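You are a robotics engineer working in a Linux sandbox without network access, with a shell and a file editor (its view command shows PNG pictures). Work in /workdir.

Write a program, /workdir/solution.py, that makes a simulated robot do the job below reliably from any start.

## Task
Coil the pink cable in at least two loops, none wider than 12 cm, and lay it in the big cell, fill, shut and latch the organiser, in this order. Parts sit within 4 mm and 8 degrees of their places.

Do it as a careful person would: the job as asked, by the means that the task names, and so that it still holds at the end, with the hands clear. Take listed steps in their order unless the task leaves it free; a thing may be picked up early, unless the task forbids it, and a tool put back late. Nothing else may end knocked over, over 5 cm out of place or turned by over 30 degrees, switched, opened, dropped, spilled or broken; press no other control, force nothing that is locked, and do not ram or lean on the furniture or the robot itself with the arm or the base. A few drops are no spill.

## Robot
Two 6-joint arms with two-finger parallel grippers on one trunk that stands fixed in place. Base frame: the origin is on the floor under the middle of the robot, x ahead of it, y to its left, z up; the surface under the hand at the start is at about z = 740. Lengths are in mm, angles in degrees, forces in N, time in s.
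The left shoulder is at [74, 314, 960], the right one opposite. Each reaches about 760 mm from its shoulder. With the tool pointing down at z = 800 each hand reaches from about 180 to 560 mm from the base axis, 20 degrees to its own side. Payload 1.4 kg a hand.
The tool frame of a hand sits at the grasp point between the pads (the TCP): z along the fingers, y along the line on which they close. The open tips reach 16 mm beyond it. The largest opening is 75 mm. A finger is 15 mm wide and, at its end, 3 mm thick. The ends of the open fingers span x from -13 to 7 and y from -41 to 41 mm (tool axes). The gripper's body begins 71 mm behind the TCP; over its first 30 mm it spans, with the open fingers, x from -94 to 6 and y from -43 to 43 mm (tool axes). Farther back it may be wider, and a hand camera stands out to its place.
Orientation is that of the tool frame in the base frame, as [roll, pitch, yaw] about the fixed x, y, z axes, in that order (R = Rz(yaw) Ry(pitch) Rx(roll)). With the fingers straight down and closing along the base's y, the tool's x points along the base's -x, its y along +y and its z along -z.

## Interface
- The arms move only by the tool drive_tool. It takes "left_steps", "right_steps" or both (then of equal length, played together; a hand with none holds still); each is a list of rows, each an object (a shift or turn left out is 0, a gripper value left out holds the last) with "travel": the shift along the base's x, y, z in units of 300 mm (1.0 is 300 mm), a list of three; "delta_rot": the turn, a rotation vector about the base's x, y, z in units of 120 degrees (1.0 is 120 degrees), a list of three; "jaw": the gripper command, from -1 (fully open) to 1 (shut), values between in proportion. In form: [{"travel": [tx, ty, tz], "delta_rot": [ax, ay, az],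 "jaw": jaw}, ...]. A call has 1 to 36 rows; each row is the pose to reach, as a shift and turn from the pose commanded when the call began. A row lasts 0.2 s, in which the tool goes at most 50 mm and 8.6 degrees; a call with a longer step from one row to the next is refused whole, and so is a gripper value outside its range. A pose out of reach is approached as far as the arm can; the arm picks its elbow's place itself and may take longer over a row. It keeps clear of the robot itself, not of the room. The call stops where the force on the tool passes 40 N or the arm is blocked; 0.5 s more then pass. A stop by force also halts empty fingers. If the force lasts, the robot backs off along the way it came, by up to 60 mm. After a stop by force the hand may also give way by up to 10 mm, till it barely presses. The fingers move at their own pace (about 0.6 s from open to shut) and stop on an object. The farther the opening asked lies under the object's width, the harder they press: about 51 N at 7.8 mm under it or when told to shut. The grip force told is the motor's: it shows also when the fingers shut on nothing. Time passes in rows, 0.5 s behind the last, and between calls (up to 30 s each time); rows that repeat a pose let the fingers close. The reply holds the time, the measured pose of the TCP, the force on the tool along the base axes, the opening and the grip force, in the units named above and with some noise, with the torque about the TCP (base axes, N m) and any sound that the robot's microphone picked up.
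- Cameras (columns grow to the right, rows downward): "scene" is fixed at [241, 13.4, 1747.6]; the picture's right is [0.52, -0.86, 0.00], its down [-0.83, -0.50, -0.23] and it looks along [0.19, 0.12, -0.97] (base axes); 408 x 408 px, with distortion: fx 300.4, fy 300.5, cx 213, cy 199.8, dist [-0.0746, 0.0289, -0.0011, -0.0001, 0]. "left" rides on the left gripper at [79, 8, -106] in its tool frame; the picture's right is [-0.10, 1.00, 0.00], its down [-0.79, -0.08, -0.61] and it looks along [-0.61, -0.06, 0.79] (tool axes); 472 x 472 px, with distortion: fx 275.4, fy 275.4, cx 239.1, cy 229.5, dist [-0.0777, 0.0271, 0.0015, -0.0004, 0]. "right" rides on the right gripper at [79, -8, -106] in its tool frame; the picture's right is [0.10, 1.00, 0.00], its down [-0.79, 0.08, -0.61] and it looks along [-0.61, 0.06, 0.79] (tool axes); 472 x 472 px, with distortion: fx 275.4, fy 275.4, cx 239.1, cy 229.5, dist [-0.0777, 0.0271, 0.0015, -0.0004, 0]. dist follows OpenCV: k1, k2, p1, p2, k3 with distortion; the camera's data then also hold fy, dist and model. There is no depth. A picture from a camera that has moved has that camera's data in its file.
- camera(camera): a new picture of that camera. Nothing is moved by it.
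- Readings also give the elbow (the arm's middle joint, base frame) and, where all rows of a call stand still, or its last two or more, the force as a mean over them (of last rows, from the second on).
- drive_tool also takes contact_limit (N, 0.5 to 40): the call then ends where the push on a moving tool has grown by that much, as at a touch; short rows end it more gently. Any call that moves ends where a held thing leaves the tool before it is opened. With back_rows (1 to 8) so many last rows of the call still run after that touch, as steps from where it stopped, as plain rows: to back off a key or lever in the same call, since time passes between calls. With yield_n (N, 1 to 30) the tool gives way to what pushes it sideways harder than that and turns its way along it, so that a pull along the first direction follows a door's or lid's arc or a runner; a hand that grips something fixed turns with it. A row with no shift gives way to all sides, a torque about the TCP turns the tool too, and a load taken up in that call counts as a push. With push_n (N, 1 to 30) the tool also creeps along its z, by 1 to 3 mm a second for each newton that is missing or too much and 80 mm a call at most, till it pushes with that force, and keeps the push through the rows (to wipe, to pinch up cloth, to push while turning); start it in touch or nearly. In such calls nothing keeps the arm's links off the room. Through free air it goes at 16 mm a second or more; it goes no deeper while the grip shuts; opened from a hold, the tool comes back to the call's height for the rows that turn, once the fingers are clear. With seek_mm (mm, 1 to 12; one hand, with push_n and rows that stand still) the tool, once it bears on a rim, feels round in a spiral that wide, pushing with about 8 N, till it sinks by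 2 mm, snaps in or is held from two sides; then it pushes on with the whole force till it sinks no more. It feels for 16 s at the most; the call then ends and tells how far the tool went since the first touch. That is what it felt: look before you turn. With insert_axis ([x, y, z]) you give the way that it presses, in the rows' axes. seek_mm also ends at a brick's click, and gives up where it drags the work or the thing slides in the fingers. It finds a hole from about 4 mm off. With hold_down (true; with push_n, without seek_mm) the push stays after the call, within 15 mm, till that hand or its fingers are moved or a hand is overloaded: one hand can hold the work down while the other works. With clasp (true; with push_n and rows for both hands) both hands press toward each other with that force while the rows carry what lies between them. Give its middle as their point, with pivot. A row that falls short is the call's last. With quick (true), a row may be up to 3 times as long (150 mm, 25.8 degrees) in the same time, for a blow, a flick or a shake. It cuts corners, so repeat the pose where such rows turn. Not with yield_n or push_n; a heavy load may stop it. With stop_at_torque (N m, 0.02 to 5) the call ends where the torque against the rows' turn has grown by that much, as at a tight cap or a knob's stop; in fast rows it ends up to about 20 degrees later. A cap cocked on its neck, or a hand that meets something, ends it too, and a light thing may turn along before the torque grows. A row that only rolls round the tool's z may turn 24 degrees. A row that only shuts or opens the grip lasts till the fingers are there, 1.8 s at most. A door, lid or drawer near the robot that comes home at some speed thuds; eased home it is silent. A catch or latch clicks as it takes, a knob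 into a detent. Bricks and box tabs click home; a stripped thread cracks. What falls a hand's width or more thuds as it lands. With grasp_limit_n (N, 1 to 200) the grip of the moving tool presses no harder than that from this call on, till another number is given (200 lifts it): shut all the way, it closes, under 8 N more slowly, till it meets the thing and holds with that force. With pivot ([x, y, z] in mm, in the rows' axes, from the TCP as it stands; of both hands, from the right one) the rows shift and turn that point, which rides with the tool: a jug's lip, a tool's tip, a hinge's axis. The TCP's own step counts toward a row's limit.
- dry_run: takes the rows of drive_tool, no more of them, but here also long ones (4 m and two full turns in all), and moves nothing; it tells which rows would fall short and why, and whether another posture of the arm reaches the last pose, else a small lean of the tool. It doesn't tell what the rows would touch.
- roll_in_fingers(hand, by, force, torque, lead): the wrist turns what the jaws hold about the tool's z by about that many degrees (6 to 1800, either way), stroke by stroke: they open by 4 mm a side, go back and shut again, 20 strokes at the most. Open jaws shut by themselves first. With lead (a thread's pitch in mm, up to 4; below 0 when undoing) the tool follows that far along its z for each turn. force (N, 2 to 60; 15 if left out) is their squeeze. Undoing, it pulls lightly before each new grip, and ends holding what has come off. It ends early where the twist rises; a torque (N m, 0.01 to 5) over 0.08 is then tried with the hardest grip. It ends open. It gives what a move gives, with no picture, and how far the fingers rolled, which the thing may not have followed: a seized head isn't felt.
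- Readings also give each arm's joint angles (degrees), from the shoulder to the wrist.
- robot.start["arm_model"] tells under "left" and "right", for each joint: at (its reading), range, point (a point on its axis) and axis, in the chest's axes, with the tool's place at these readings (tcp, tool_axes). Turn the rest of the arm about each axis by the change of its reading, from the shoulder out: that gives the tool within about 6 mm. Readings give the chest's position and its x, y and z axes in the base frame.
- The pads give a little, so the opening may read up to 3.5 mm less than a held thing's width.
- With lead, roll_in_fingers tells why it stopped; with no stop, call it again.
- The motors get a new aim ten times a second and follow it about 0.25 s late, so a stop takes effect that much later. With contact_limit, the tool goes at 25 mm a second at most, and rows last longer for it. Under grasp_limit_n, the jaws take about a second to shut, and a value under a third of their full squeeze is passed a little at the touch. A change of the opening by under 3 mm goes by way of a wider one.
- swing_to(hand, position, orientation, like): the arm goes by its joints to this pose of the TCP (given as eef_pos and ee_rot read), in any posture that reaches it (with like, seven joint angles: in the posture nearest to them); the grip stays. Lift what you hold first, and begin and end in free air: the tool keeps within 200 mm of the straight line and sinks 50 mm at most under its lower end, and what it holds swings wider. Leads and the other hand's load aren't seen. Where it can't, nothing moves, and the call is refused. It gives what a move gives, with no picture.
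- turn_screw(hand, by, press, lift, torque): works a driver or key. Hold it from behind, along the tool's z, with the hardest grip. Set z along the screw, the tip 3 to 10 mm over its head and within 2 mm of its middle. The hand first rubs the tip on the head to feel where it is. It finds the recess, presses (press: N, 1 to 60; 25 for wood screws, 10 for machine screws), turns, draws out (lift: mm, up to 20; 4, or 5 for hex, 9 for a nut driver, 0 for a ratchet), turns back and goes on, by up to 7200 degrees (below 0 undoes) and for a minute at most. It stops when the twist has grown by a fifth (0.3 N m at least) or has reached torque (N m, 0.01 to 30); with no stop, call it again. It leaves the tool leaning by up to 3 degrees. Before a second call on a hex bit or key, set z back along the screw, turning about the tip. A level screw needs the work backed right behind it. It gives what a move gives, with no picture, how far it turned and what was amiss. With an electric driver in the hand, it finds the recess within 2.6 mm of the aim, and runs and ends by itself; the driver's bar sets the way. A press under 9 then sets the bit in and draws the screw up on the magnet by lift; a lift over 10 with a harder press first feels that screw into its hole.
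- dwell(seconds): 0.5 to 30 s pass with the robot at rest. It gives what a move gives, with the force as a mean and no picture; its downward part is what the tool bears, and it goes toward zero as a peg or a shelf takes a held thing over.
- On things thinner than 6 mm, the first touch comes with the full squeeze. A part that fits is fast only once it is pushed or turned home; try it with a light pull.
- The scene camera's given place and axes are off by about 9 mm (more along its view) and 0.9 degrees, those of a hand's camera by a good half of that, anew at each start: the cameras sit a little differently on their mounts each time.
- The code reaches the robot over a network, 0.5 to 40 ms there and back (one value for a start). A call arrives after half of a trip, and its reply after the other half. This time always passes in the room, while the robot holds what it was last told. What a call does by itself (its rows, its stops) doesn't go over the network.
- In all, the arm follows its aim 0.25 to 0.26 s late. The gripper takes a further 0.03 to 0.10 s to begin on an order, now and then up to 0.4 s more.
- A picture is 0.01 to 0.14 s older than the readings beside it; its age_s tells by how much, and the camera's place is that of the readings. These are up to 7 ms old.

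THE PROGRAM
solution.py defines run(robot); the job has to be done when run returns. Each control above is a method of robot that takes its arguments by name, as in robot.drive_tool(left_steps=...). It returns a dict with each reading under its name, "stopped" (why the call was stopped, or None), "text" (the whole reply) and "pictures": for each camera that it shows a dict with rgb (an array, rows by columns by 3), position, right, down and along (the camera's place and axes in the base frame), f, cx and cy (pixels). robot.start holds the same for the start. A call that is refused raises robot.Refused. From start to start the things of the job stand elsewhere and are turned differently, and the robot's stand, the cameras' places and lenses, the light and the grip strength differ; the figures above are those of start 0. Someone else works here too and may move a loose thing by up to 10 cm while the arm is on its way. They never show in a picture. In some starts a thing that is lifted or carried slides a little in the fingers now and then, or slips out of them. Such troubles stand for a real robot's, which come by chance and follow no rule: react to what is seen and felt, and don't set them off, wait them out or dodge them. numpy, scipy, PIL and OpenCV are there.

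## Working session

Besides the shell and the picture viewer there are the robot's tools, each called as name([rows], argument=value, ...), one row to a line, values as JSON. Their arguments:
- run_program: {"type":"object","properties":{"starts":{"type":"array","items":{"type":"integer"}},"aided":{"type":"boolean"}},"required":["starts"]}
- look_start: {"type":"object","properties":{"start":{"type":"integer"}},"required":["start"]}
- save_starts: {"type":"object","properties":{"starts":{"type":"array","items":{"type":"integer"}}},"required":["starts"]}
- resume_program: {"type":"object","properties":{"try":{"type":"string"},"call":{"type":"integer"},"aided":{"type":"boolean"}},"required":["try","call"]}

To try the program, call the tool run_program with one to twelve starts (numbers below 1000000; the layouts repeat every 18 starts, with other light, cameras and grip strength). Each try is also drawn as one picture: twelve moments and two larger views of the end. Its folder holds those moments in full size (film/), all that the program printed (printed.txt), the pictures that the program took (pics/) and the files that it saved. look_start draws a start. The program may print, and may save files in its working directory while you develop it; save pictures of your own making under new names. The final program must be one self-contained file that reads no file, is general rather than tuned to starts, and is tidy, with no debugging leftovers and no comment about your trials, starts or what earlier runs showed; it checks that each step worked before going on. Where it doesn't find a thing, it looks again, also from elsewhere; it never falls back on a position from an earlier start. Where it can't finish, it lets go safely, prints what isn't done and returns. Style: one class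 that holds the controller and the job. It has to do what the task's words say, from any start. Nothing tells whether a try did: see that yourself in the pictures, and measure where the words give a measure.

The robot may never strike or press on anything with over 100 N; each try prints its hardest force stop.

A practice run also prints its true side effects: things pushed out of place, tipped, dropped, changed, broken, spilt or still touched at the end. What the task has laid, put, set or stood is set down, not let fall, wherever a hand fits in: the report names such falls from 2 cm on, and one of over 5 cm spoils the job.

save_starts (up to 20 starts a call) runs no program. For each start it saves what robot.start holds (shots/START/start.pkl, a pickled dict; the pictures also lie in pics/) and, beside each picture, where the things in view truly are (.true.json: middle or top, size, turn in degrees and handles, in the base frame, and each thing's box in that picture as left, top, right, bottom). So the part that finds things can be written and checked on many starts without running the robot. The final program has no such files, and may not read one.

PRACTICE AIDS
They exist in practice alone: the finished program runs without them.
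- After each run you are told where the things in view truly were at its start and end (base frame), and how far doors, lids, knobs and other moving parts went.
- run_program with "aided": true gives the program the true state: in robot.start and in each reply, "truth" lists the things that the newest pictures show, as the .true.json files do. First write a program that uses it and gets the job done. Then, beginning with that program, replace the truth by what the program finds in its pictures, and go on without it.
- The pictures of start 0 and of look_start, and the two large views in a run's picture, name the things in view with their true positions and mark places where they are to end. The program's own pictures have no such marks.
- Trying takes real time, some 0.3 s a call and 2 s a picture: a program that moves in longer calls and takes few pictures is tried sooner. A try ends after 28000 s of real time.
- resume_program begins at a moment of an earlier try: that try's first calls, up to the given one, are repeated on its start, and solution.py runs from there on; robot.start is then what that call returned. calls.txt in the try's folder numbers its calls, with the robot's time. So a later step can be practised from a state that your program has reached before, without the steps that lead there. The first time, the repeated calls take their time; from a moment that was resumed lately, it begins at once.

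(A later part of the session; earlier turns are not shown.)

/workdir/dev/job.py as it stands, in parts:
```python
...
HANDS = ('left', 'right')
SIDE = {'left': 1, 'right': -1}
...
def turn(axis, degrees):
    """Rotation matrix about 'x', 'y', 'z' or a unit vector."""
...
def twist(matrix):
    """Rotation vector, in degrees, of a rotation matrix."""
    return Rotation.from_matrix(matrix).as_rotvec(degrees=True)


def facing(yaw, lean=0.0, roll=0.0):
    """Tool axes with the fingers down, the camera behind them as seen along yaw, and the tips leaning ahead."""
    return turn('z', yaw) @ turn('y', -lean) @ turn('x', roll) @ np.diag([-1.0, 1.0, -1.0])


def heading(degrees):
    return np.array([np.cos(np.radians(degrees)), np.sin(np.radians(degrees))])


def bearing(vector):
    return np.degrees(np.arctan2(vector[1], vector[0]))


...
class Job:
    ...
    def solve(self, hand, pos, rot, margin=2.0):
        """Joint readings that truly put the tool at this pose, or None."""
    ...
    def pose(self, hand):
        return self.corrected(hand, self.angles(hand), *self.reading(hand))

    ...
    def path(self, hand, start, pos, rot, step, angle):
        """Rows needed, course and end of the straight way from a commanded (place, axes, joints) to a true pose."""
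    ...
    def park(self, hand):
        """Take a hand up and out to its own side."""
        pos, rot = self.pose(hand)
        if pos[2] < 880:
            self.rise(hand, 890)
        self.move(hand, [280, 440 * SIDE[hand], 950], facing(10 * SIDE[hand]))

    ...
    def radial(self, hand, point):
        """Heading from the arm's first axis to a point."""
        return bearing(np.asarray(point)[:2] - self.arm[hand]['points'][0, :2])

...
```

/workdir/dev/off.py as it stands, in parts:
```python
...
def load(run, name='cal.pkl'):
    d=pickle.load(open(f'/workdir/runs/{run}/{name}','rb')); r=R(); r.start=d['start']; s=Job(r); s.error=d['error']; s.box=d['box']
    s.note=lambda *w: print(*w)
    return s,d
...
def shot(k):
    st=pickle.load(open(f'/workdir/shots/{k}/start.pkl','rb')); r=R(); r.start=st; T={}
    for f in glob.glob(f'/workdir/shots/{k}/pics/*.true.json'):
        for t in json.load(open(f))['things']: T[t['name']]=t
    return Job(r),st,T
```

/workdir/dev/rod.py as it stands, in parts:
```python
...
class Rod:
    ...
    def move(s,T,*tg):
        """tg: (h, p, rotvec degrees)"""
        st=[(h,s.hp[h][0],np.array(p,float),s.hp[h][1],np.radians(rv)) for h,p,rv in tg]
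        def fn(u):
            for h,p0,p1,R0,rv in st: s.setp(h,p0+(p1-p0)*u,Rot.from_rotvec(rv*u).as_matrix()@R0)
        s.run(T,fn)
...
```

```bash
cd /workdir; sed -n 330,640p dev/job.py; cat dev/hook.py dev/t_f2.py dev/mk.sh dev/off.py
```

```text
        """A reachable pose, leaning more if need be, whose camera has the point in the clear part of its picture."""
        for extra in (0, 10, 20, 30, 40):
            rot = facing(yaw, lean + extra, roll)
            eye, ray = rot @ CAMERA, rot @ np.array([-0.28, 0.0, 0.96])
            pos = np.r_[point[:2] - eye[:2] + ray[:2] * (height + eye[2] - TABLE) / ray[2], height]
            if (pos + rot @ [-130, 0, -130])[0] < 570 and self.reachable(hand, pos, rot):
                return pos, rot
        return None

    def look(self, hand, point, **how):
        """A picture of a place on the table, or None if the hand cannot take it that way."""
        goal = self.aim(hand, np.asarray(point, float), **how)
        if goal is None or not self.move(hand, *goal, jaw=75, hold=1):
            return None
        return self.picture(hand)

    def radial(self, hand, point):
        """Heading from the arm's first axis to a point."""
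        return bearing(np.asarray(point)[:2] - self.arm[hand]['points'][0, :2])

    # ---------------------------------------------------------------- the organiser and the calibration

    def placed(self, points, box=None):
        """Base-frame place of (left, back, height) points of the organiser."""
        box = self.box if box is None else box
        points = np.asarray(points, float)
        flat = box[:2] + points[..., :1] * heading(box[2] + 90) + points[..., 1:2] * heading(box[2])
        return np.concatenate([flat, points[..., 2:]], -1)

    def spot_box(self, view, centre=(330, 20), radius=190, yaws=np.arange(-50, 51, 2.0)):
        """Score and pose of the best match of the organiser's rim in a view."""
        centre, best, half = np.array(centre, float), (0.0, None), radius + 150
        for yaw in yaws:
            top = self.overhead(view, view['bright'], centre, half, RIM, yaw, 2.0, np.nan)
            ridges = []
            for axis in (0, 1):
                ridge = np.nan_to_num(top - np.maximum(np.roll(top, 2, axis), np.roll(top, -2, axis)))
                ridge = ndi.uniform_filter1d(np.clip(ridge, -0.03, 0.08), 7, 1 - axis)
                ridges.append(ndi.maximum_filter1d(ridge, 3, axis).clip(0))
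            score = 0
            for (a, b), weight in zip(LINES[:RIM_LINES, :, 1::-1], (1, 1, 1, 1, 2, 2)):
                axis, length = int(a[0] != b[0]), int(np.linalg.norm(b - a) / 2)
                line = ndi.uniform_filter1d(ridges[axis], length, 1 - axis) * length * weight
                score = score + np.roll(line, -np.round((a + b) / 4).astype(int), (0, 1))
            score = score[75:-75, 75:-75]
            if score.max() > best[0]:
                back, left = (np.array(np.unravel_index(score.argmax(), score.shape)) - radius // 2) * 2.0
                best = score.max(), np.r_[centre + back * heading(yaw) + left * heading(yaw + 90), yaw]
        return best

    def edges(self, view, box, lines, reach):
        """Points on the organiser's lines, each with the nearest bright ridge in the view and the normal there."""
        counts = (np.linalg.norm(lines[:, 1] - lines[:, 0], axis=1) / 4).astype(int)
        points = np.vstack([np.linspace(a, b, n) for (a, b), n in zip(lines, counts)])
        ahead = points + np.repeat((lines[:, 1] - lines[:, 0]) / counts[:, None], counts, 0)
        pixels = self.project(view, self.placed(points, box))
        along = self.project(view, self.placed(ahead, box)) - pixels
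        along /= np.linalg.norm(along, axis=1)[:, None] + 1e-9
        normal = np.c_[-along[:, 1], along[:, 0]]
        offsets = np.arange(-reach - 3, reach + 3.1, 0.5)
        across = pixels[:, None] + offsets[:, None] * normal[:, None]
        profile = np.mean([ndi.map_coordinates(view['bright'], (across + k * along[:, None]).T[::-1], order=1,
                                               cval=np.nan).T for k in (-2, 0, 2)], 0)
        flanks = profile[:, :-12], profile[:, 12:]
        ridge = np.nan_to_num(profile[:, 6:-6] - 0.6 * np.maximum(*flanks) - 0.4 * np.minimum(*flanks))
        offsets = offsets[6:-6]
        peak = (ridge * np.exp(-0.5 * (offsets / reach) ** 2)).argmax(1)
        inner = np.clip(peak, 1, len(offsets) - 2)
        before, top, after = (ridge[np.arange(len(ridge)), inner + k] for k in (-1, 0, 1))
        offset = offsets[inner] + np.clip(0.25 * (before - after) / np.minimum(before - 2 * top + after, -1e-6), -.5, .5)
        good = (top > 0.04) & (peak == inner)
        return points[good], (pixels + offset[:, None] * normal)[good], normal[good]

    def edge_terms(self, view, box, found):
        """Distances of found edges from the model's, and their slopes for the arm's errors and the box's pose."""
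        points, pixels, normal = found
        hand, (pos, rot) = view['hand'], self.camera(view)
        world = self.placed(points, box)
        now = self.project(view, world, (pos, rot))
        slope = np.stack([((self.project(view, world + 0.1 * e, (pos, rot)) - now) * normal).sum(1) / 0.1
                          for e in np.eye(3)], 1)
        _, tool, pivots, axes = self.chain(hand, view['angles'] + self.error[hand][:6])

        def about(pivot, axis):
            return np.radians((np.cross(axis, world - pivot) * slope).sum(1))
        arm = np.c_[np.transpose([-about(p, a) for p, a in zip(pivots, axes)]), -slope @ tool,
                    np.transpose([-about(pos, a) for a in tool.T])]
        return ((pixels - now) * normal).sum(1), arm, np.c_[slope[:, :2], about(np.r_[box[:2], 0], [0, 0, 1])]

    def fingertips(self, views):
        """Pixels of the two open fingertips, which stand dark in all the views of one hand."""
        grey = np.median([view['rgb'].mean(2) / np.median(view['rgb'][:200]) for view in views], 0)
        found = []
        for x, y in np.round(self.tip_pixels(views[0])).astype(int):
            patch = ndi.gaussian_filter(grey[y - 40:y + 60, x - 45:x + 45], 0.7)
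            level = (np.percentile(patch[-25:], 25) + np.median(patch[:25])) / 2
            labels = ndi.label(ndi.binary_opening(patch < level, np.ones((2, 2))))[0]
            rows, cols = np.nonzero(labels == np.bincount(labels[-1], minlength=2)[1:].argmax() + 1)
            found.append([cols[rows < rows.min() + 3].mean() + x - 45, rows.min() + y - 40.5])
        return np.array(found)

    def tip_pixels(self, view):
        """Where the open fingertips should show in a view."""
        pos, rot = self.corrected(view['hand'], view['angles'], *view['tool'])
        return self.project(view, pos + np.array([[6, -39, 15.5], [6, 39, 15.5]]) @ rot.T)

    def tip_terms(self, view, found):
        """Distances of the found fingertips from the model's, and their slopes for the camera's mount."""
        error, now, slopes = self.error[view['hand']], self.tip_pixels(view), []
        for k in range(6, 12):
            error[k] += 0.01
            slopes.append((self.tip_pixels(view) - now).ravel() / 0.01)
            error[k] -= 0.01
        return (found - now).ravel(), np.transpose(slopes)

    def calibrate(self, views):
        """Fit both arms' joint offsets and camera mounts, and the organiser's pose, to its lines in the views."""
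        self.box = np.median([view['box'] for view in views], 0)
        prior = np.r_[np.tile([2.0] * 5 + [3.0] + [3.5] * 3 + [0.5] * 3, 2), 100, 100, 100] ** -2.0
        own = [[view for view in views if view['hand'] == hand] for hand in HANDS]
        tips = [self.fingertips(some) for some in own]
        for first, (count, reach) in enumerate(((RIM_LINES, 6), (RIM_LINES, 8), (RIM_LINES, 5), (None, 5), (None, 3.5),
                                                (None, 2.5), (None, 2.5))):
            found = [self.edges(view, self.box if first else view['box'], LINES[:count], reach) for view in views]
            for scale in (4, 1, 0.4) if first else (100, 10, 3, 1):
                normal = np.diag(prior)
                pull = -prior * np.r_[self.error['left'], self.error['right'], 0, 0, 0]
                for view, edges in zip(views, found):
                    miss, arm, box = self.edge_terms(view, self.box, edges)
                    jac = np.zeros((len(miss), 27))
                    jac[:, 12 * HANDS.index(view['hand']):][:, :12], jac[:, 24:] = arm, box
                    weighted = jac.T * 0.25 / (1 + (miss / (scale * reach / 2)) ** 2)
                    normal, pull = normal + weighted @ jac, pull + weighted @ miss
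                    view['fit'] = int((np.abs(miss) < 1).sum())
                for k, (some, seen) in enumerate(zip(own, tips)):
                    (miss, jac), mount = self.tip_terms(some[0], seen), slice(12 * k + 6, 12 * k + 12)
                    if abs(miss[1] - miss[3]) < 5:
                        normal[mount, mount] += 10 * jac.T @ jac
                        pull[mount] += 10 * jac.T @ miss
                step = np.linalg.solve(normal, pull)
                self.error = {hand: self.error[hand] + step[12 * k:12 * k + 12] for k, hand in enumerate(HANDS)}
                self.box = self.box + step[24:]

    def survey(self):
        """Find the organiser and calibrate both arms on it."""
        for hand in sorted(HANDS, key=lambda h: -SIDE[h] * self.pose(h)[0][1]):
            self.park(hand)
        views, box = [], None
        for hand in HANDS:
            side = SIDE[hand]
            for point in ((340, 70), (340, -60), (340, 200), (450, 50)) if box is None else ():
                view = self.look(hand, point, lean=10, height=960)
                score, found = self.spot_box(view) if view else (0, None)
                if score > 20:
                    box = found
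                    break
            if box is None:
                self.park(hand)
                continue
            middle = self.placed([30, 25, TABLE], box)
            for swing, lean, roll, height in ((70, 0, 0, 930), (45, 20, 0, 940), (20, 0, 18, 890), (0, 0, 0, 870),
                                              (-10, 25, 0, 900), (-45, 0, -12, 910), (-70, 0, 0, 930)):
                view = self.look(hand, middle, yaw=self.radial(hand, middle) + side * swing, lean=lean,
                                 roll=side * roll, height=height)
                if view:
                    score, view['box'] = self.spot_box(view, box[:2], 60, box[2] + np.arange(-14, 15, 2.0))
                    view['score'] = round(score)
                    if score > 14:
                        views.append(view)
            self.park(hand)
        if any(sum(view['hand'] == hand for view in views) < 3 for hand in HANDS):
            raise self.Failed('the organiser was not found')
        self.calibrate(views)
        self.target = {hand: self.pose(hand) for hand in HANDS}
        self.note('box', self.box, [(view['score'], view['fit']) for view in views], *self.error.values())
        return views

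    # ---------------------------------------------------------------- the pink cable

    @staticmethod
    def pink(view):
        r, g, b = view['rgb'].transpose(2, 0, 1)
        return 3 * (r + 0.5 * b - 1.5 * g) / (r + g + b + 30)

    def pink_map(self, view, centre, half, height=TABLE + 3):
        """How pink the table is round a place, one cell a millimetre; not a number where the view misses it."""
        return self.overhead(view, self.pink(view), np.asarray(centre, float), half, height, fill=np.nan)

    def plugs(self, view, centre, half):
        """The pink plugs in a view, widest first, as (middle of the body, heading that it points to, width)."""
        top = self.pink_map(view, centre, half, TABLE + 5)
        mask = np.nan_to_num(top) > max(0.3, 0.55 * np.percentile(top[top > 0.3], 90) if np.any(top > 0.3) else 1)
        depth = ndi.distance_transform_edt(mask)
        labels, count = ndi.label(ndi.gaussian_filter(depth, 1.0) > 3.7)
        cells, found = np.argwhere(mask), []
        for label in range(1, count + 1):
            core = np.argwhere(labels == label)
            middle = np.average(core, 0, depth[labels == label] ** 2)
            offsets = cells - middle
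            reach = np.linalg.norm(offsets, axis=1)
            neck = offsets[(reach > 15) & (reach < 21)]
            width = 2 * depth[labels == label].max() - 1
            unseen = np.isnan(top[tuple(slice(max(int(c) - 18, 0), int(c) + 19) for c in middle)]).any()
            if len(neck) > 3 and not unseen and np.linalg.norm(neck.mean(0)) > 13 and width < 24:
                found.append((np.asarray(centre)[:2] + middle - half, bearing(-neck.mean(0)), width))
        return sorted(found, key=lambda plug: -plug[2])

    def find_plug(self, hand, places, wanted):
        """Look at one place after another till a plug is seen that passes a test."""
        for place in places:
            view = self.look(hand, place, yaw=0.6 * self.radial(hand, place), lean=10, height=950)
            for plug in self.plugs(view, place, 220) if view else ():
                if wanted(plug):
                    return plug
        return None

    def take_plug(self, hand, plug, flip=0.0, surface=TABLE):
        """Grip a plug by its body, after a closer look; gives the heading of the plug relative to the hand."""
        point, pointing, width = plug
        rot = self.stance(hand, point, pointing + flip, surface)
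        if rot is None:
            return False
        view = self.look(hand, point, yaw=bearing(-rot[:2, 0]), height=870)
        near = [seen for seen in (self.plugs(view, point, 130) if view else []) if abs(seen[2] - width) < 3.5]
        self.note('plug', hand, plug, near)
        if not near:
            return False
        point, pointing, _ = min(near, key=lambda seen: np.linalg.norm(seen[0] - point))
        rot = self.stance(hand, point, pointing + flip, surface)
        if rot is None:
            return False
        if surface > TABLE:
            self.move(hand, self.resting(hand, point, rot, 40, RIM + 40), rot)
        held = 8 < self.pinch(hand, point, rot, 40, surface) < 18
        self.note('held', self.opening(hand))
        if not held:
            self.grip(hand, 40)
        self.move(hand, self.target[hand][0] + [0, 0, 60])
        return held and self.opening(hand) > 4

    def hand_over(self, wide):
        """The right hand lays the small plug in the big cell and the left takes it from there."""
        plug = self.find_plug('right', PLUG_PLACES, lambda plug: (plug[2] > 14) == wide)
        if plug is None or not self.take_plug('right', plug):
            return False
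        pointing = 95 - 0.2 * self.box[1]
        spot = self.box[:2] + 12 * heading(pointing)
        for tilt in (0, 10, 20, 30, 40):
            rot = self.tilted('right', spot, pointing, tilt)
            pos = self.resting('right', spot, rot, 28, TABLE + 8)
            if self.reachable('right', pos + [0, 0, 70], rot):
                break
        self.move('right', [min(self.target['right'][0][0], 420), self.target['right'][0][1], 900])
        self.move('right', pos + [0, 0, 70], rot)
        self.move('right', pos, step=25)
        self.grip('right', 28)
        self.move('right', pos + [0, 0, 70])
        self.park('right')
        plug = self.find_plug('left', [spot], lambda plug: np.linalg.norm(plug[0] - spot) < 70)
        return plug is not None and self.take_plug('left', plug, 180, TABLE + 2)

    def anchor(self, span, height=None):
        """Pose of the left hand that holds the end of the cable this far from the bench."""
        point = np.r_[320, self.bench[1] + span, max(748 + 0.115 * span, 788) if height is None else height]
        reach = np.linalg.norm(point[:2] - self.arm['left']['points'][0, :2])
        rot = self.tilted('left', point, self.radial('left', point) - 105, np.clip((reach - 390) / 3.5, 0, 52))
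        return point - rot @ PAD, rot

    def winder(self, yaw, height):
        """Pose of the right hand with its fingertips over the bench."""
        return np.r_[self.bench, height + PAD[2] + self.level['right']], facing(yaw)

    def tighten(self, span, goal, step=14):
        """Draw the left hand away till the cable holds it back; goal(span) gives the hands' poses."""
        lags, slack = [], self.target['right'][0][1] - self.pose('right')[0][1]
        while span < 950:
            span += step
            self.drive(goal(span))
            lags.append(round(span - self.span() + slack))
            if lags[-1] > 8:
                self.note('  taut', round(self.span()), lags, self.reply['left_ft_force'][1])
                return span
        self.note('  slack', round(self.span()), lags)
        return None

    def span(self):
        return self.tip('left')[1] - self.tip('right')[1]

    @staticmethod
    def follow(top, cell, course, length, leeway=50):
        """Cells, 2 mm apart, of the strand that leaves a cell of a pink map on about this course."""
        score = ndi.gaussian_filter(np.clip(np.nan_to_num(top), 0, 0.9), 0.8)
        cell, cells, ahead = np.array(cell, float), [], np.arange(2, 13, 2.0)
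        while 2 * len(cells) < length:
            swings = np.arange(-30, 31, 3.0) if cells else np.arange(-leeway, leeway + 1, 3.0)
            rays = cell[:, None, None] + heading(course + swings)[:, :, None] * ahead
            fit = ndi.map_coordinates(score, rays, order=1).mean(1)
            best = (fit - (0.003 if cells else 0.001) * np.abs(swings)).argmax()
            if fit[best] < 0.35:
                break
            course += swings[best]
            cell = cell + 2 * heading(course)
            cells.append(cell)
        return np.reshape(cells, (-1, 2))

    def kink(self, span, sense, angle, back):
        """Turn the right hand against the taut cable, which leaves a corner in it, and lay it down slack."""
        def goal(span):
            return {'left': self.anchor(span, 800), 'right': self.winder(-90 * sense, 790)}
        self.drive(goal(span))
        span = self.tighten(span, goal)


import pickle, traceback
def run(robot):
    np.set_printoptions(precision=1, suppress=True, linewidth=200, legacy='1.25')
    if 'RESUME' in globals():
        now = robot.start; robot.start = pickle.load(open(f'/workdir/runs/{RESUME}/cal.pkl', 'rb'))['start']; s = Job(robot)
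        s.__dict__.update(pickle.load(open(f'/workdir/runs/{RESUME}/{globals().get("STATE", "state")}.pkl', 'rb'))); s.reply = {**s.reply, **now}
        s.command = {h: s.reading(h) for h in HANDS}; s.target = {h: s.pose(h) for h in HANDS}
    else: s = Job(robot)
    try: test(s, robot)
    except Exception: s.note(traceback.format_exc()[-900:]); print('EXC')

def test(s, robot):
    import os
    wide, count, side, w, grow = [(False, 3, 45, 38, .035), (True, 3, 48, 38, .035), (False, 4, 45, 38, .035), (True, 4, 48, 38, .035), (False, 3, 55, 46, .025), (False, 2, 45, 38, .035)][int(os.getcwd().split('start')[-1]) // 18 % 6]
    views = s.survey()
    pickle.dump(dict(views=views, error=s.error, box=s.box, start={k: v for k, v in robot.start.items() if k != 'pictures'}), open('cal.pkl', 'wb'))
    s.note('variant', wide, count, side, w, grow)
    for k in range(2):
        if s.hand_over(wide): break
        s.park('left'); s.park('right')
    else: return s.note('no hand over')
    s.bench = np.array([325., -410])
    s.move('left', s.target['left'][0] * [1, 1, 0] + [0, 0, 880])
    s.move('left', *s.anchor(s.box[1] + 445 + 130, 900))
    for k in range(2):
        plug = s.find_plug('right', [(470, -150)] + PLUG_PLACES, lambda plug: True)
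        if plug and s.take_plug('right', plug): break
    else: return s.note('no second')
    s.drive({'left': s.anchor(700, 920), 'right': s.winder(-90, 920)})
    s.drive({'left': s.anchor(880, 920), 'right': s.winder(-90, 920)})
    length = s.kink(880, 1, 172, 45)
    strand, sense, middle = s.corner()
    for n in range(count - 1):
        k = len(strand) - side // 2
        yaw = bearing(strand[k + 4] - strand[k - 4]) + 180 * (sense < 0); radial = s.radial('right', strand[k])
        s.note('held', s.pinch('right', strand[k], facing(np.clip(yaw, radial - 113, radial + 113)), 20))
        length = s.kink(length - side - 40, sense, 172, 45)
        strand, _, middle = s.corner()
    pickle.dump(dict(error=s.error, box=s.box, level=s.level, bench=s.bench), open('state.pkl', 'wb')); s.note('HOOK', sense)
    s.note('wound', s.wind(middle, sense, w, grow, (295, -445) if sense > 0 else (320, -380)))
    s.rise('right', 800); s.grip('left', 25); s.rise('left', 850); s.park('left')
    s.show(s.look('right', s.bench + [0, 30], yaw=-10, height=920), s.bench + [0, 20], 110)
cd /workdir; cat dev/job.py dev/$1.py dev/hook.py > solution.py; python -m py_compile solution.py
import pickle, sys, numpy as np, cv2, json, glob
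sys.path.insert(0,'/workdir/dev')
from job import *
np.set_printoptions(precision=1, suppress=True, linewidth=200, legacy='1.25')
class R: pass
def load(run, name='cal.pkl'):
    d=pickle.load(open(f'/workdir/runs/{run}/{name}','rb')); r=R(); r.start=d['start']; s=Job(r); s.error=d['error']; s.box=d['box']
    s.note=lambda *w: print(*w)
    return s,d
def overlay(s,v,k=2):
    im=cv2.resize(np.uint8(np.clip(v['rgb'][...,::-1]*1.3,0,255)),None,fx=k,fy=k,interpolation=cv2.INTER_CUBIC)
    for a,b in LINES:
        for p in s.project(v,s.placed(np.linspace(a,b,14))): cv2.circle(im,tuple(np.int32((p+.5)*k*16-8)),20,(0,0,255),-1,cv2.LINE_AA,4)
    return im
def sheet(ims,cols,path):
    ims=list(ims)
    while len(ims)%cols: ims.append(np.zeros_like(ims[0]))
    cv2.imwrite(path,np.vstack([np.hstack(ims[r:r+cols]) for r in range(0,len(ims),cols)]))
def startview(st,h):
    shot=st['pictures'][h]; rgb=np.asarray(shot['rgb'],np.float32)
    return dict(hand=h,rgb=rgb,dist=np.array(shot['dist'],float),focal=np.array([shot['f'],shot['fy']]),middle=np.array([shot['cx'],shot['cy']]),pos=np.array(shot['position'],float),rot=np.array([shot['right'],shot['down'],shot['along']],float).T,angles=np.array(st[h+'_joint angles'])[JOINTS],bright=np.log(cv2.GaussianBlur(0.6 * rgb[..., 2] + 0.4 * rgb[..., 1], (0, 0), 0.7) + 25))
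def shot(k):
    st=pickle.load(open(f'/workdir/shots/{k}/start.pkl','rb')); r=R(); r.start=st; T={}
    for f in glob.glob(f'/workdir/shots/{k}/pics/*.true.json'):
        for t in json.load(open(f))['things']: T[t['name']]=t
    return Job(r),st,T
```

```bash
cd /workdir; sed -n 640,745p dev/job.py | grep -n "def \|tile" ; python - <<'E'
import sys; sys.path.insert(0,'dev')
from off import *
for k in range(18):
    s,st,T=shot(k)
    print(k,{n[:14]:(np.round(t.get('middle',t.get('top')))[:2].astype(int).tolist(),round(t.get('turn',0)) if not isinstance(t.get('turn'),list) else t.get('turn')) for n,t in T.items() if 'lid' not in n and 'leaf' not in n})
E
sleep 200; cat v/o470.log
```

```text
12:    def corner(self):
32:    def hover(self, point, yaw):
46:    def wind(self, middle, sense, width, grow, home):
48:        def ends():
52:        def goal(span, yaw, jaw):
81:    def spy(self, tag):
85:    def raw(self, hand, box=(90, 390)):
87:        self.tile(im)
89:    def tile(self, im):
90:        self.tiles = getattr(self, 'tiles', []) + [cv2.resize(im, (161, 161), interpolation=cv2.INTER_AREA)]
91:        tiles = self.tiles + [np.zeros_like(self.tiles[0])] * (-len(self.tiles) % 11)
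92:        cv2.imwrite('tiles.png', np.vstack([np.hstack(tiles[k:k + 11]) for k in range(0, len(tiles), 11)]))
94:    def show(self, view, centre, half, strand=(), cell=None, yaw=0, width=0, height=TABLE + 3):
100:        self.tile(im[::-1, ::-1].copy())
WARNING: Nan, Inf or huge value in QACC at DOF 0. The simulation is unstable. Time = 3.2520.

WARNING: Nan, Inf or huge value in QACC at DOF 3. The simulation is unstable. Time = 3.4240.

0 med 10.46 best 9.29 lim 0.68
1 med 12.28 best 8.61 lim 0.15
2 med 5.04 best 3.89 lim 0.41
3 med 9.24 best 6.60 lim 0.43
4 med 9.07 best 1.94 lim 0.21
5 med 6.24 best 3.18 lim 1.14
6 med 9.71 best 3.80 lim 1.69
7 med 7.05 best 1.78 lim 1.41
8 med 6.72 best 3.48 lim 0.63
9 med 5.24 best 1.45 lim 0.57
10 med 6.24 best 1.32 lim 0.38
11 med 5.19 best 1.46 lim 0.26
12 med 4.10 best 1.78 lim 0.00
13 med 5.68 best 1.49 lim 0.00
14 med 2.88 best 1.16 lim 0.00
15 med 1.16 best 0.96 lim 0.37
16 med 6.16 best 1.40 lim 0.74AttributeError: 'NoneType' object has no attribute 'rint'

The above exception was the direct cause of the following exception:

Traceback (most recent call last):
  File "<stdin>", line 5, in <module>
TypeError: loop of ufunc does not support argument 0 of type NoneType which has no callable rint method
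```

```bash
cd /workdir; python - <<'E'
import sys; sys.path.insert(0,'dev')
from off import *
s,st,T=shot(0); print(T['guest cable organiser'])
for k in range(18):
    s,st,T=shot(k); o=T.get('guest cable organiser')
    if o is None: print(k,'-'); continue
    key=[q for q in o if 'mid' in q or 'top' in q][0]; tk=[q for q in o if 'turn' in q][0]
    b=o[tk]+90; c=np.array(o[key][:2])-33.3*heading(b+90)
    print(k,np.round(c),round(b),'rR',round(np.linalg.norm(c-[60,-300])),'radR',round(bearing(c-[60,-300])),'rL',round(np.linalg.norm(c-[60,300])),'radL',round(bearing(c-[60,300])),[(n[:9],np.int32(t[key][:2]).tolist()) for n,t in T.items() if ('plug' in n or 'white' in n) and key in t])
E
sleep 150; tail -22 v/o470.log
```

```text
{'name': 'guest cable organiser', 'centre': [393.0, 128.0, 753.0], 'size': [203.0, 132.0, 27.0], 'yaw': -81.0, 'tilt': 0, 'foot_top_z': [740.0, 767.0], 'box': [-7, 168, 43, 252]}
10 med 6.24 best 1.32 lim 0.38
11 med 5.19 best 1.46 lim 0.26
12 med 4.10 best 1.78 lim 0.00
13 med 5.68 best 1.49 lim 0.00
14 med 2.88 best 1.16 lim 0.00
15 med 1.16 best 0.96 lim 0.37
16 med 6.16 best 1.40 lim 0.74
17 med 6.78 best 1.46 lim 0.06
18 med 4.98 best 1.10 lim 0.00
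19 med 5.20 best 2.67 lim 0.00
20 med 3.16 best 1.37 lim 0.00
21 med 3.45 best 1.45 lim 0.00
22 med 2.11 best 1.07 lim 0.00
23 med 1.52 best 1.03 lim 0.00
24 med 6.63 best 1.47 lim 0.00
25 med 5.21 best 1.29 lim 0.00
26 med 6.56 best 3.99 lim 0.00
27 med 1.53 best 0.98 lim 0.00
28 med 1.90 best 1.29 lim 0.00
29 med 6.33 best 2.43 lim 0.00
30 med 3.08 best 1.01 lim 0.00
31 med 1.21 best 1.05 lim 0.00Traceback (most recent call last):
  File "<stdin>", line 7, in <module>
IndexError: list index out of range
```

```bash
cd /workdir; python - <<'E'
import sys; sys.path.insert(0,'dev')
from off import *
for k in range(18):
    s,st,T=shot(k); o=T.get('guest cable organiser')
    if o is None: print(k,'-'); continue
    key='centre'
    b=o['yaw']+90; c=np.array(o[key][:2])-33.3*heading(b+90)
    print(k,np.round(c),round(b),'rR',round(np.linalg.norm(c-[60,-300])),'radR',round(bearing(c-[60,-300])),'rL',round(np.linalg.norm(c-[60,300])),'radL',round(bearing(c-[60,300])),[(n[:5],np.int32(t[key][:2]).tolist()) for n,t in T.items() if ('plug' in n or 'white' in n) and key in t])
E
sleep 25; tail -12 v/o470.log
```

```text
0 [398.  95.] 9 rR 520 radR 49 rL 395 radL -31 [('strap', [454, 375]), ('wide ', [600, -125])]
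1 [297.   7.] -14 rR 388 radR 52 rL 377 radL -51 [('strap', [335, 234]), ('wide ', [483, -261]), ('small', [470, -319])]
2 [380.  10.] 9 rR 446 radR 44 rL 432 radL -42 [('strap', [335, 274]), ('wide ', [490, -249]), ('small', [512, -305])]
3 [263.  22.] -24 rR 381 radR 58 rL 345 radL -54 [('strap', [334, 297]), ('wide ', [473, -145]), ('small', [500, -199])]
4 [330. -38.] 0 rR 376 radR 44 rL 433 radL -51 [('strap', [431, 209]), ('wide ', [448, -336]), ('small', [464, -394])]
5 [256.  -7.] 23 rR 353 radR 56 rL 364 radL -57 [('strap', [244, 220]), ('small', [509, -220]), ('wide ', [523, -162])]
6 [321. -91.] -10 rR 335 radR 39 rL 470 radL -56 [('strap', [527, 115]), ('wide ', [545, -359]), ('small', [513, -410])]
7 [287.  11.] -28 rR 385 radR 54 rL 368 radL -52 [('strap', [271, 245]), ('wide ', [431, -223]), ('small', [459, -276])]
8 [294.  -9.] 1 rR 373 radR 51 rL 388 radL -53 [('strap', [456, 313]), ('wide ', [427, -209]), ('small', [423, -269])]
9 [239. 101.] -34 rR 440 radR 66 rL 268 radL -48 [('strap', [355, 325]), ('wide ', [451, -177])]
10 [353. 144.] 23 rR 532 radR 57 rL 332 radL -28 [('strap', [280, 367]), ('wide ', [511, -184]), ('small', [527, -242])]
11 [417. -27.] 21 rR 449 radR 37 rL 484 radL -43 [('strap', [382, 204]), ('wide ', [417, -241]), ('small', [387, -293])]
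12 [290. 122.] 35 rR 480 radR 61 rL 291 radL -38 [('strap', [278, 376]), ('small', [487, -80]), ('wide ', [509, -24])]
13 [360.  90.] -10 rR 492 radR 52 rL 366 radL -35 [('strap', [439, 411]), ('small', [364, -117]), ('wide ', [401, -70])]
14 [255. -89.] -4 rR 287 radR 47 rL 435 radL -63 [('strap', [378, 288]), ('wide ', [380, -243]), ('small', [384, -303])]
15 [259.  32.] -21 rR 387 radR 59 rL 334 radL -53 [('strap', [340, 268]), ('wide ', [454, -205]), ('small', [450, -265])]
16 [275. -72.] 4 rR 313 radR 47 rL 430 radL -60 [('strap', [394, 203]), ('small', [443, -235]), ('wide ', [461, -178])]
17 [304.  34.] 4 rR 414 radR 54 rL 361 radL -47 [('strap', [389, 298]), ('wide ', [501, -244]), ('small', [478, -299])]
31 med 1.21 best 1.05 lim 0.00
32 med 1.91 best 1.83 lim 0.00
33 med 6.19 best 2.88 lim 0.00
34 med 2.29 best 1.26 lim 0.00
[np.float64(1.8), np.float64(3.0), np.float64(5.5), np.float64(16.6), np.float64(1.1), np.float64(1.0), np.float64(2.5), np.float64(1.2), np.float64(6.8), np.float64(2.0)] 2.6970813274383545
[55. 32. -7.  2.]
[[-10. -38. 282. 206.]
 [ 95. -52. 236.  69.]
 [ 17. -40. 189.  24.]
 [-64. -47.  91.  34.]
 [-84. -52. 117.   1.]
 [-20. -28.  20.  17.]]
```

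View /workdir/v/a.png

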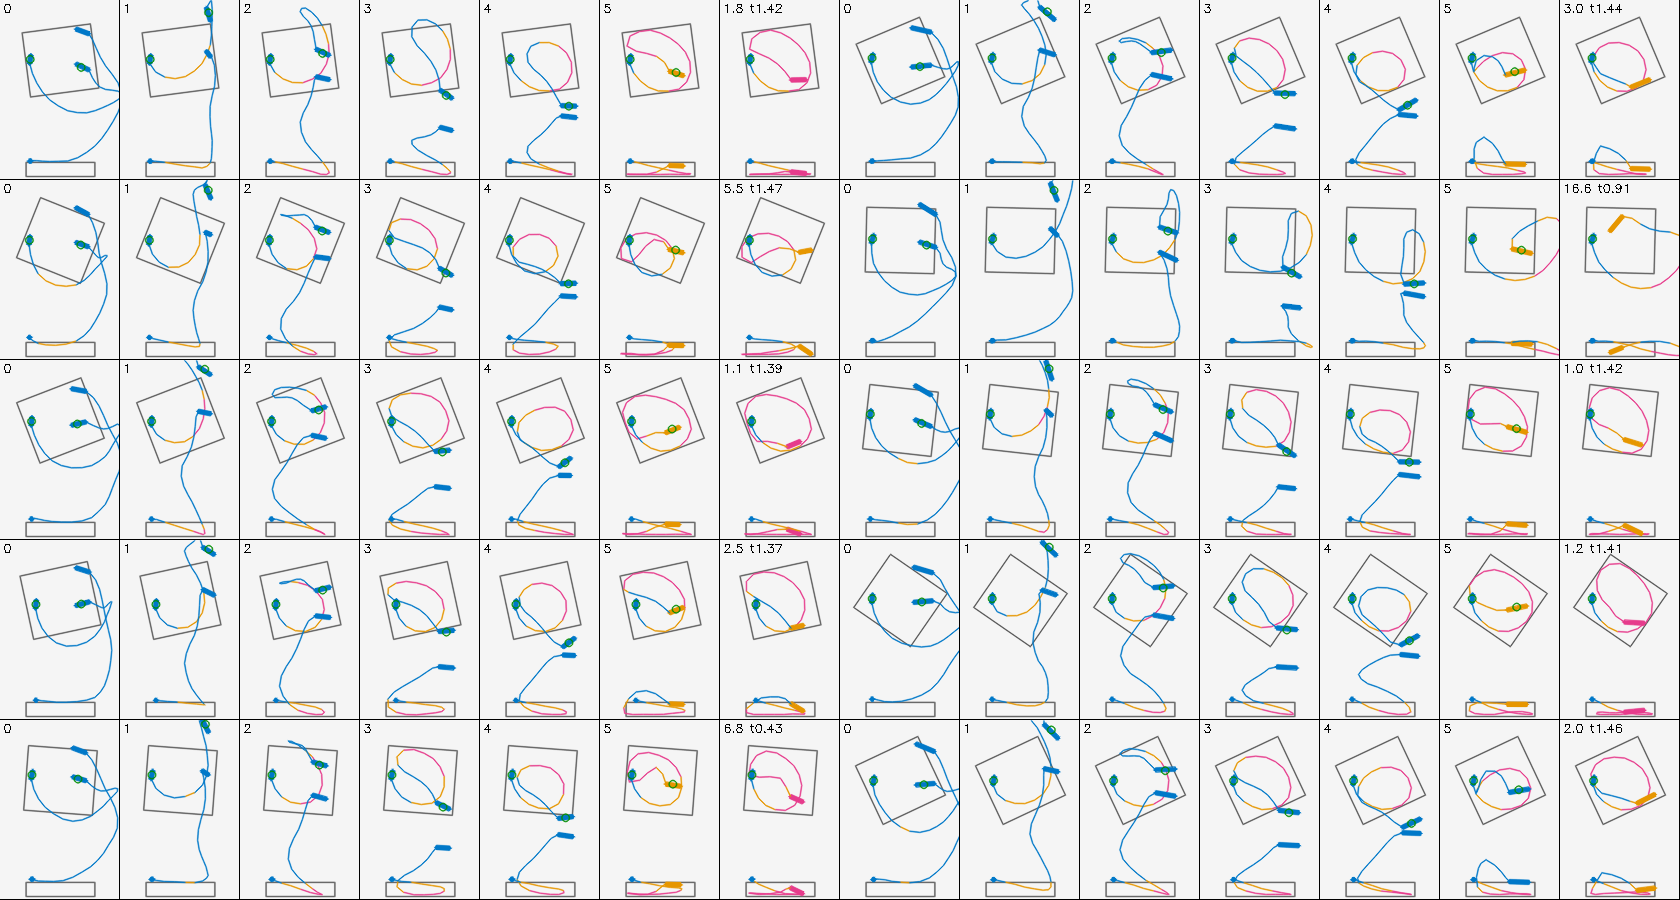

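```bash
cd /workdir
cat dev/t_dry.py; python - <<'E'
import sys; sys.path.insert(0,'dev')
from off import *
s,st,T=shot(0)
for h in HANDS:
    a=s.arm[h]; print(h,(a['points']-a['tcp'])@a['tool'], a['axes']@a['tool'],a['range'].T,a['at'],a['points'][:2])
E
grep -h -o "short.*" runs/*/log.txt | cut -c1-330 | sort | uniq | grep -i "meet" | head -8
```

```text
def test(s, robot):
    for h in HANDS: s.park(h)
    s.move('right', [330, -480, 860], facing(0)); s.move('left', [330, 50, 860], facing(-120))
    X = 340
    for ldir, lt, ly in ((-62, 50, -167), (-80, 65, -167)):
        RL = turn(np.r_[heading(ldir - 90), 0], lt) @ facing(ly)
        s.move('left', np.array([X, -200, 826.]) - RL @ PAD, RL, hold=1, jaw=14)
        tip = s.tip('left')
        for ry, rt, rz in ((-90, 0, -43), (-90, 15, -43), (0, 0, 0), (45, 0, 0)):
            RR = turn('x', rt) @ facing(ry)
            s.move('right', tip + [0, -200, rz] - RR @ PAD, RR, jaw=30)
            s.move('right', tip + [0, -80, rz] - RR @ PAD, RR, step=5, contact_limit=8)
            s.note(ldir, lt, ly, ry, rt, tip - s.tip('right'), s.reply['stopped'])
            s.move('right', tip + [0, -200, rz] - RR @ PAD, RR)
left [[ 228.7 -265.2   36.1]
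 [ 214.2 -250.8   -4.6]
 [ 138.  -174.6 -245.6]
 [ -43.5    0.4 -240.4]
 [ -72.4   27.4 -166.4]
 [ -44.    -0.  -131. ]] [[ 0.  -0.   1. ]
 [ 0.7  0.7  0. ]
 [ 0.7  0.7  0. ]
 [ 0.7  0.7  0. ]
 [-0.7  0.7  0. ]
 [ 0.   0.  -1. ]] [[-148.  -88.    2.  -88.    2. -118.]
 [ 173.  118.  175.   88.  178.  118.]] [-44.1  23.6  80.8  75.   90.5 -44. ] [[ 60.  299.8 919.1]
 [ 74.4 313.7 960. ]]
right [[ 208.8 -244.2   37.2]
 [ 194.2 -230.3   -3.6]
 [ 136.3 -175.7 -255.4]
 [ -44.3   -0.3 -240.3]
 [ -72.4   27.5 -166.3]
 [ -44.1   -0.  -131. ]] [[-0.  -0.  -1. ]
 [ 0.7  0.7 -0. ]
 [ 0.7  0.7 -0. ]
 [ 0.7  0.7 -0. ]
 [ 0.7 -0.7  0. ]
 [ 0.   0.   1. ]] [[-148.  -88.    2.  -88.    2. -118.]
 [ 173.  118.  175.   88.  178.  118.]] [44.4 17.3 89.6 72.8 90.3 44.2] [[  60.  -300.2  919.1]
 [  74.3 -286.2  960. ]]
short: 10 ["left hand out of reach, approached as far as the arm can: row 5 (row 5: the arm would meet the robot's body; short by 8.0 mm and 7.0 degrees)", "left joints allow a turn about the tool's z of: [160.0, 0.0]"]
short: 10 ["left hand out of reach, approached as far as the arm can: row 5 (row 5: the arm would meet the robot's body; short by 9.0 mm and 8.0 degrees)", "left joints allow a turn about the tool's z of: [160.0, 0.0]"]
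short: 10 ["right hand out of reach, approached as far as the arm can: row 2 (row 2: the arm would meet the robot's body; short by 7.0 mm and 0.0 degrees)", "right joints allow a turn about the tool's z of: [0.0, -120.0]"]
short: 10 ["right hand out of reach, approached as far as the arm can: row 3 (row 3: the arm would meet the robot's body; short by 5.0 mm and 0.0 degrees)", "right joints allow a turn about the tool's z of: [0.0, 0.0]"]
short: 107 ['right hand out of reach, approached as far as the arm can: row 1 (row 1: the arm would meet the other arm; short by 17.0 mm and 0.0 degrees)', "right joints allow a turn about the tool's z of: [40.0, 0.0]"]
short: 114 ['right hand out of reach, approached as far as the arm can: row 1 (row 1: the arm would meet the other arm; short by 36.0 mm and 6.0 degrees)', "right joints allow a turn about the tool's z of: [0.0, -70.0]"]
short: 116 ['right hand out of reach, approached as far as the arm can: row 1 (row 1: the arm would meet the other arm; short by 38.0 mm and 0.0 degrees)', "right joints allow a turn about the tool's z of: [40.0, 0.0]"]
short: 145 ['right hand out of reach, approached as far as the arm can: row 1 (row 1: the arm would meet the other arm; short by 19.0 mm and 0.0 degrees)', "right joints allow a turn about the tool's z of: [0.0, -70.0]"]
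```

```bash
cd /workdir; cat > dev/t_dry2.py <<'E'

def test(s, robot):
    import os
    g = np.random.default_rng(int(os.getcwd().split('start')[-1])); out = []
    for h in sorted(HANDS, key=lambda h: -SIDE[h] * s.pose(h)[0][1]): s.park(h)
    for h in HANDS:
        s.move(h, [330, 60 * SIDE[h], 860], facing(-40 * SIDE[h]))
        p0, r0 = s.command[h]; n = 0
        while n < 70:
            y, z = g.uniform(-130, 170) if g.random() < .7 else SIDE[h] * g.uniform(170, 400), g.choice([762, 775, 790, 830, 870, 910])
            rot = turn(np.r_[heading(g.uniform(0, 360)), 0], g.uniform(0, 55)) @ facing(s.radial(h, [250, y]) + g.uniform(-110, 110))
            xs = [x for x in np.arange(340, 129, -6.) if s.solve(h, np.array([x, y, z]), rot) is not None]
            if len(xs) < 22 or xs[0] < 330: continue
            n += 1
            rows = [dict(travel=list((np.array([x, y, z]) - p0) / 300), delta_rot=list(twist(rot @ r0.T) / 120)) for x in xs]
            try: out.append((h, xs, y, z, rot, robot.dry_run(**{h + '_steps': rows})['text']))
            except robot.Refused as e: out.append((h, xs, y, z, rot, 'REF' + str(e)))
        s.park(h)
    pickle.dump(out, open('dry.pkl', 'wb'))
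E
sh dev/mk.sh t_dry2
```

```text
(no output)
```

run_program(starts=[1,2,3], aided=true)

```text
start 1: the program ran to its end; ended at 38 s after 148 calls; force stops 0; side effects: none; picture: runs/044_start1/film.png
truly, at the start (base frame, mm): pink cable middle [320.0, -256.0, 742.0]; big cell top [299.0, 6.0, 742.0], turned -104.0 degrees; guest cable organiser middle [305.0, 39.0, 753.0], turned -104.0 degrees; strapped white cable middle [353.0, 96.0, 752.0], turned -104.0 degrees; strapped white cable middle [335.0, 234.0, 750.0], turned -178.0 degrees; organiser lid middle [433.0, 7.0, 751.0], turned to 188.4 degrees (shut 0.0, open 200.0); wide pink plug middle [483.0, -261.0, 744.0], turned -102.0 degrees; small pink plug middle [470.0, -319.0, 743.0], turned -102.0 degrees; leaflet middle [631.0, -44.0, 873.0], turned -94.0 degrees
truly, at the end (base frame, mm): pink cable middle [320.0, -256.0, 742.0]; big cell top [299.0, 6.0, 742.0], turned -104.0 degrees; guest cable organiser middle [305.0, 39.0, 753.0], turned -104.0 degrees; strapped white cable middle [353.0, 96.0, 752.0], turned -104.0 degrees; strapped white cable middle [335.0, 234.0, 750.0], turned -178.0 degrees; small pink plug middle [470.0, -319.0, 743.0], turned -102.0 degrees; wide pink plug middle [483.0, -261.0, 744.0], turned -102.0 degrees
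truly, parts that move: organiser lid turns from 0 (shut) to 200 (open) degrees: 188.4 at the start, 188.4 to 188.4 on the way, 188.4 at the end

start 2: the program ran to its end; ended at 35 s after 148 calls; force stops 0; side effects: none; picture: runs/044_start2/film.png
truly, at the start (base frame, mm): pink cable middle [352.0, -336.0, 742.0]; big cell top [382.0, 11.0, 742.0], turned -81.0 degrees; guest cable organiser middle [375.0, 43.0, 753.0], turned -81.0 degrees; strapped white cable middle [397.0, 115.0, 752.0], turned -81.0 degrees; strapped white cable middle [335.0, 274.0, 750.0], turned -89.0 degrees; organiser lid middle [505.0, 65.0, 751.0], turned to 188.4 degrees (shut 0.0, open 200.0); wide pink plug middle [490.0, -249.0, 744.0], turned -68.0 degrees; small pink plug middle [512.0, -305.0, 743.0], turned -68.0 degrees; leaflet middle [709.0, -5.0, 873.0], turned -105.0 degrees
truly, at the end (base frame, mm): pink cable middle [352.0, -336.0, 742.0]; big cell top [382.0, 11.0, 742.0], turned -81.0 degrees; guest cable organiser middle [375.0, 43.0, 753.0], turned -81.0 degrees; strapped white cable middle [397.0, 115.0, 752.0], turned -81.0 degrees; strapped white cable middle [335.0, 274.0, 750.0], turned -89.0 degrees; small pink plug middle [512.0, -305.0, 743.0], turned -68.0 degrees; wide pink plug middle [490.0, -249.0, 744.0], turned -68.0 degrees
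truly, parts that move: organiser lid turns from 0 (shut) to 200 (open) degrees: 188.4 at the start, 188.4 to 188.4 on the way, 188.4 at the end

start 3: the program ran to its end; ended at 31 s after 148 calls; force stops 0; side effects: none; picture: runs/044_start3/film.png
truly, at the start (base frame, mm): pink cable middle [344.0, -246.0, 742.0]; big cell top [265.0, 21.0, 742.0], turned -114.0 degrees; guest cable organiser middle [277.0, 52.0, 753.0], turned -114.0 degrees; strapped white cable middle [335.0, 100.0, 752.0], turned -114.0 degrees; strapped white cable middle [334.0, 297.0, 750.0], turned -69.0 degrees; organiser lid middle [398.0, -2.0, 751.0], turned to 188.4 degrees (shut 0.0, open 200.0); wide pink plug middle [473.0, -145.0, 744.0], turned -63.0 degrees; small pink plug middle [500.0, -199.0, 743.0], turned -63.0 degrees; leaflet middle [677.0, 85.0, 873.0], turned -100.0 degrees
truly, at the end (base frame, mm): pink cable middle [344.0, -246.0, 742.0]; big cell top [265.0, 21.0, 742.0], turned -114.0 degrees; guest cable organiser middle [277.0, 52.0, 753.0], turned -114.0 degrees; strapped white cable middle [335.0, 100.0, 752.0], turned -114.0 degrees; strapped white cable middle [334.0, 297.0, 750.0], turned -69.0 degrees; small pink plug middle [500.0, -199.0, 743.0], turned -63.0 degrees; wide pink plug middle [473.0, -145.0, 744.0], turned -63.0 degrees
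truly, parts that move: organiser lid turns from 0 (shut) to 200 (open) degrees: 188.4 at the start, 188.4 to 188.4 on the way, 188.4 at the end
```

```bash
cd /workdir; python - <<'E'
import pickle
o=pickle.load(open('runs/044_start1/dry.pkl','rb'))
for r in o[:6]: print(r[0],r[1][0],r[1][-1],r[2:4],r[5][:420],'\n')
E
```

```text
left 340.0 130.0 (155.1391088977806, np.int64(762)) left hand would fall short: row 21, 22, 23, 24, 25, 26, 27, 28, 29, 30, 31, 32, 33, 34, 35, 36 (row 21: the arm would meet the robot's body; short by 4.0 mm and 0.0 degrees; no clear posture reaches the last pose from here) 

left 340.0 136.0 (264.1158013649071, np.int64(762)) left hand would fall short: row 23, 24, 25, 26, 27, 28, 29, 30, 31, 32, 33, 34, 35 (row 23: the arm would meet the robot's body; short by 4.0 mm and 0.0 degrees; no clear posture reaches the last pose from here) 

left 340.0 130.0 (-31.080485050272344, np.int64(790)) left hand would fall short: row 22, 23, 24, 25, 26, 27, 28, 29, 30, 31, 32, 33, 34, 35, 36 (row 22: the arm would meet the robot's body; short by 9.0 mm and 0.0 degrees; no clear posture reaches the last pose from here) 

left 340.0 130.0 (164.2211599403716, np.int64(870)) left hand would fall short: row 24, 25, 26, 27, 28, 29, 30, 31, 32, 33, 34, 35, 36 (row 24: the arm would meet the robot's body; short by 9.0 mm and 0.0 degrees; no clear posture reaches the last pose from here) 

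left 340.0 130.0 (160.97762396483978, np.int64(910)) every row is in reach 

left 340.0 130.0 (310.9907592421993, np.int64(870)) left hand would fall short: row 25, 26, 27, 28, 29, 30, 31, 32, 33, 34, 35, 36 (row 25: the arm would meet the robot's body; short by 8.0 mm and 0.0 degrees; no clear posture reaches the last pose from here) 
```

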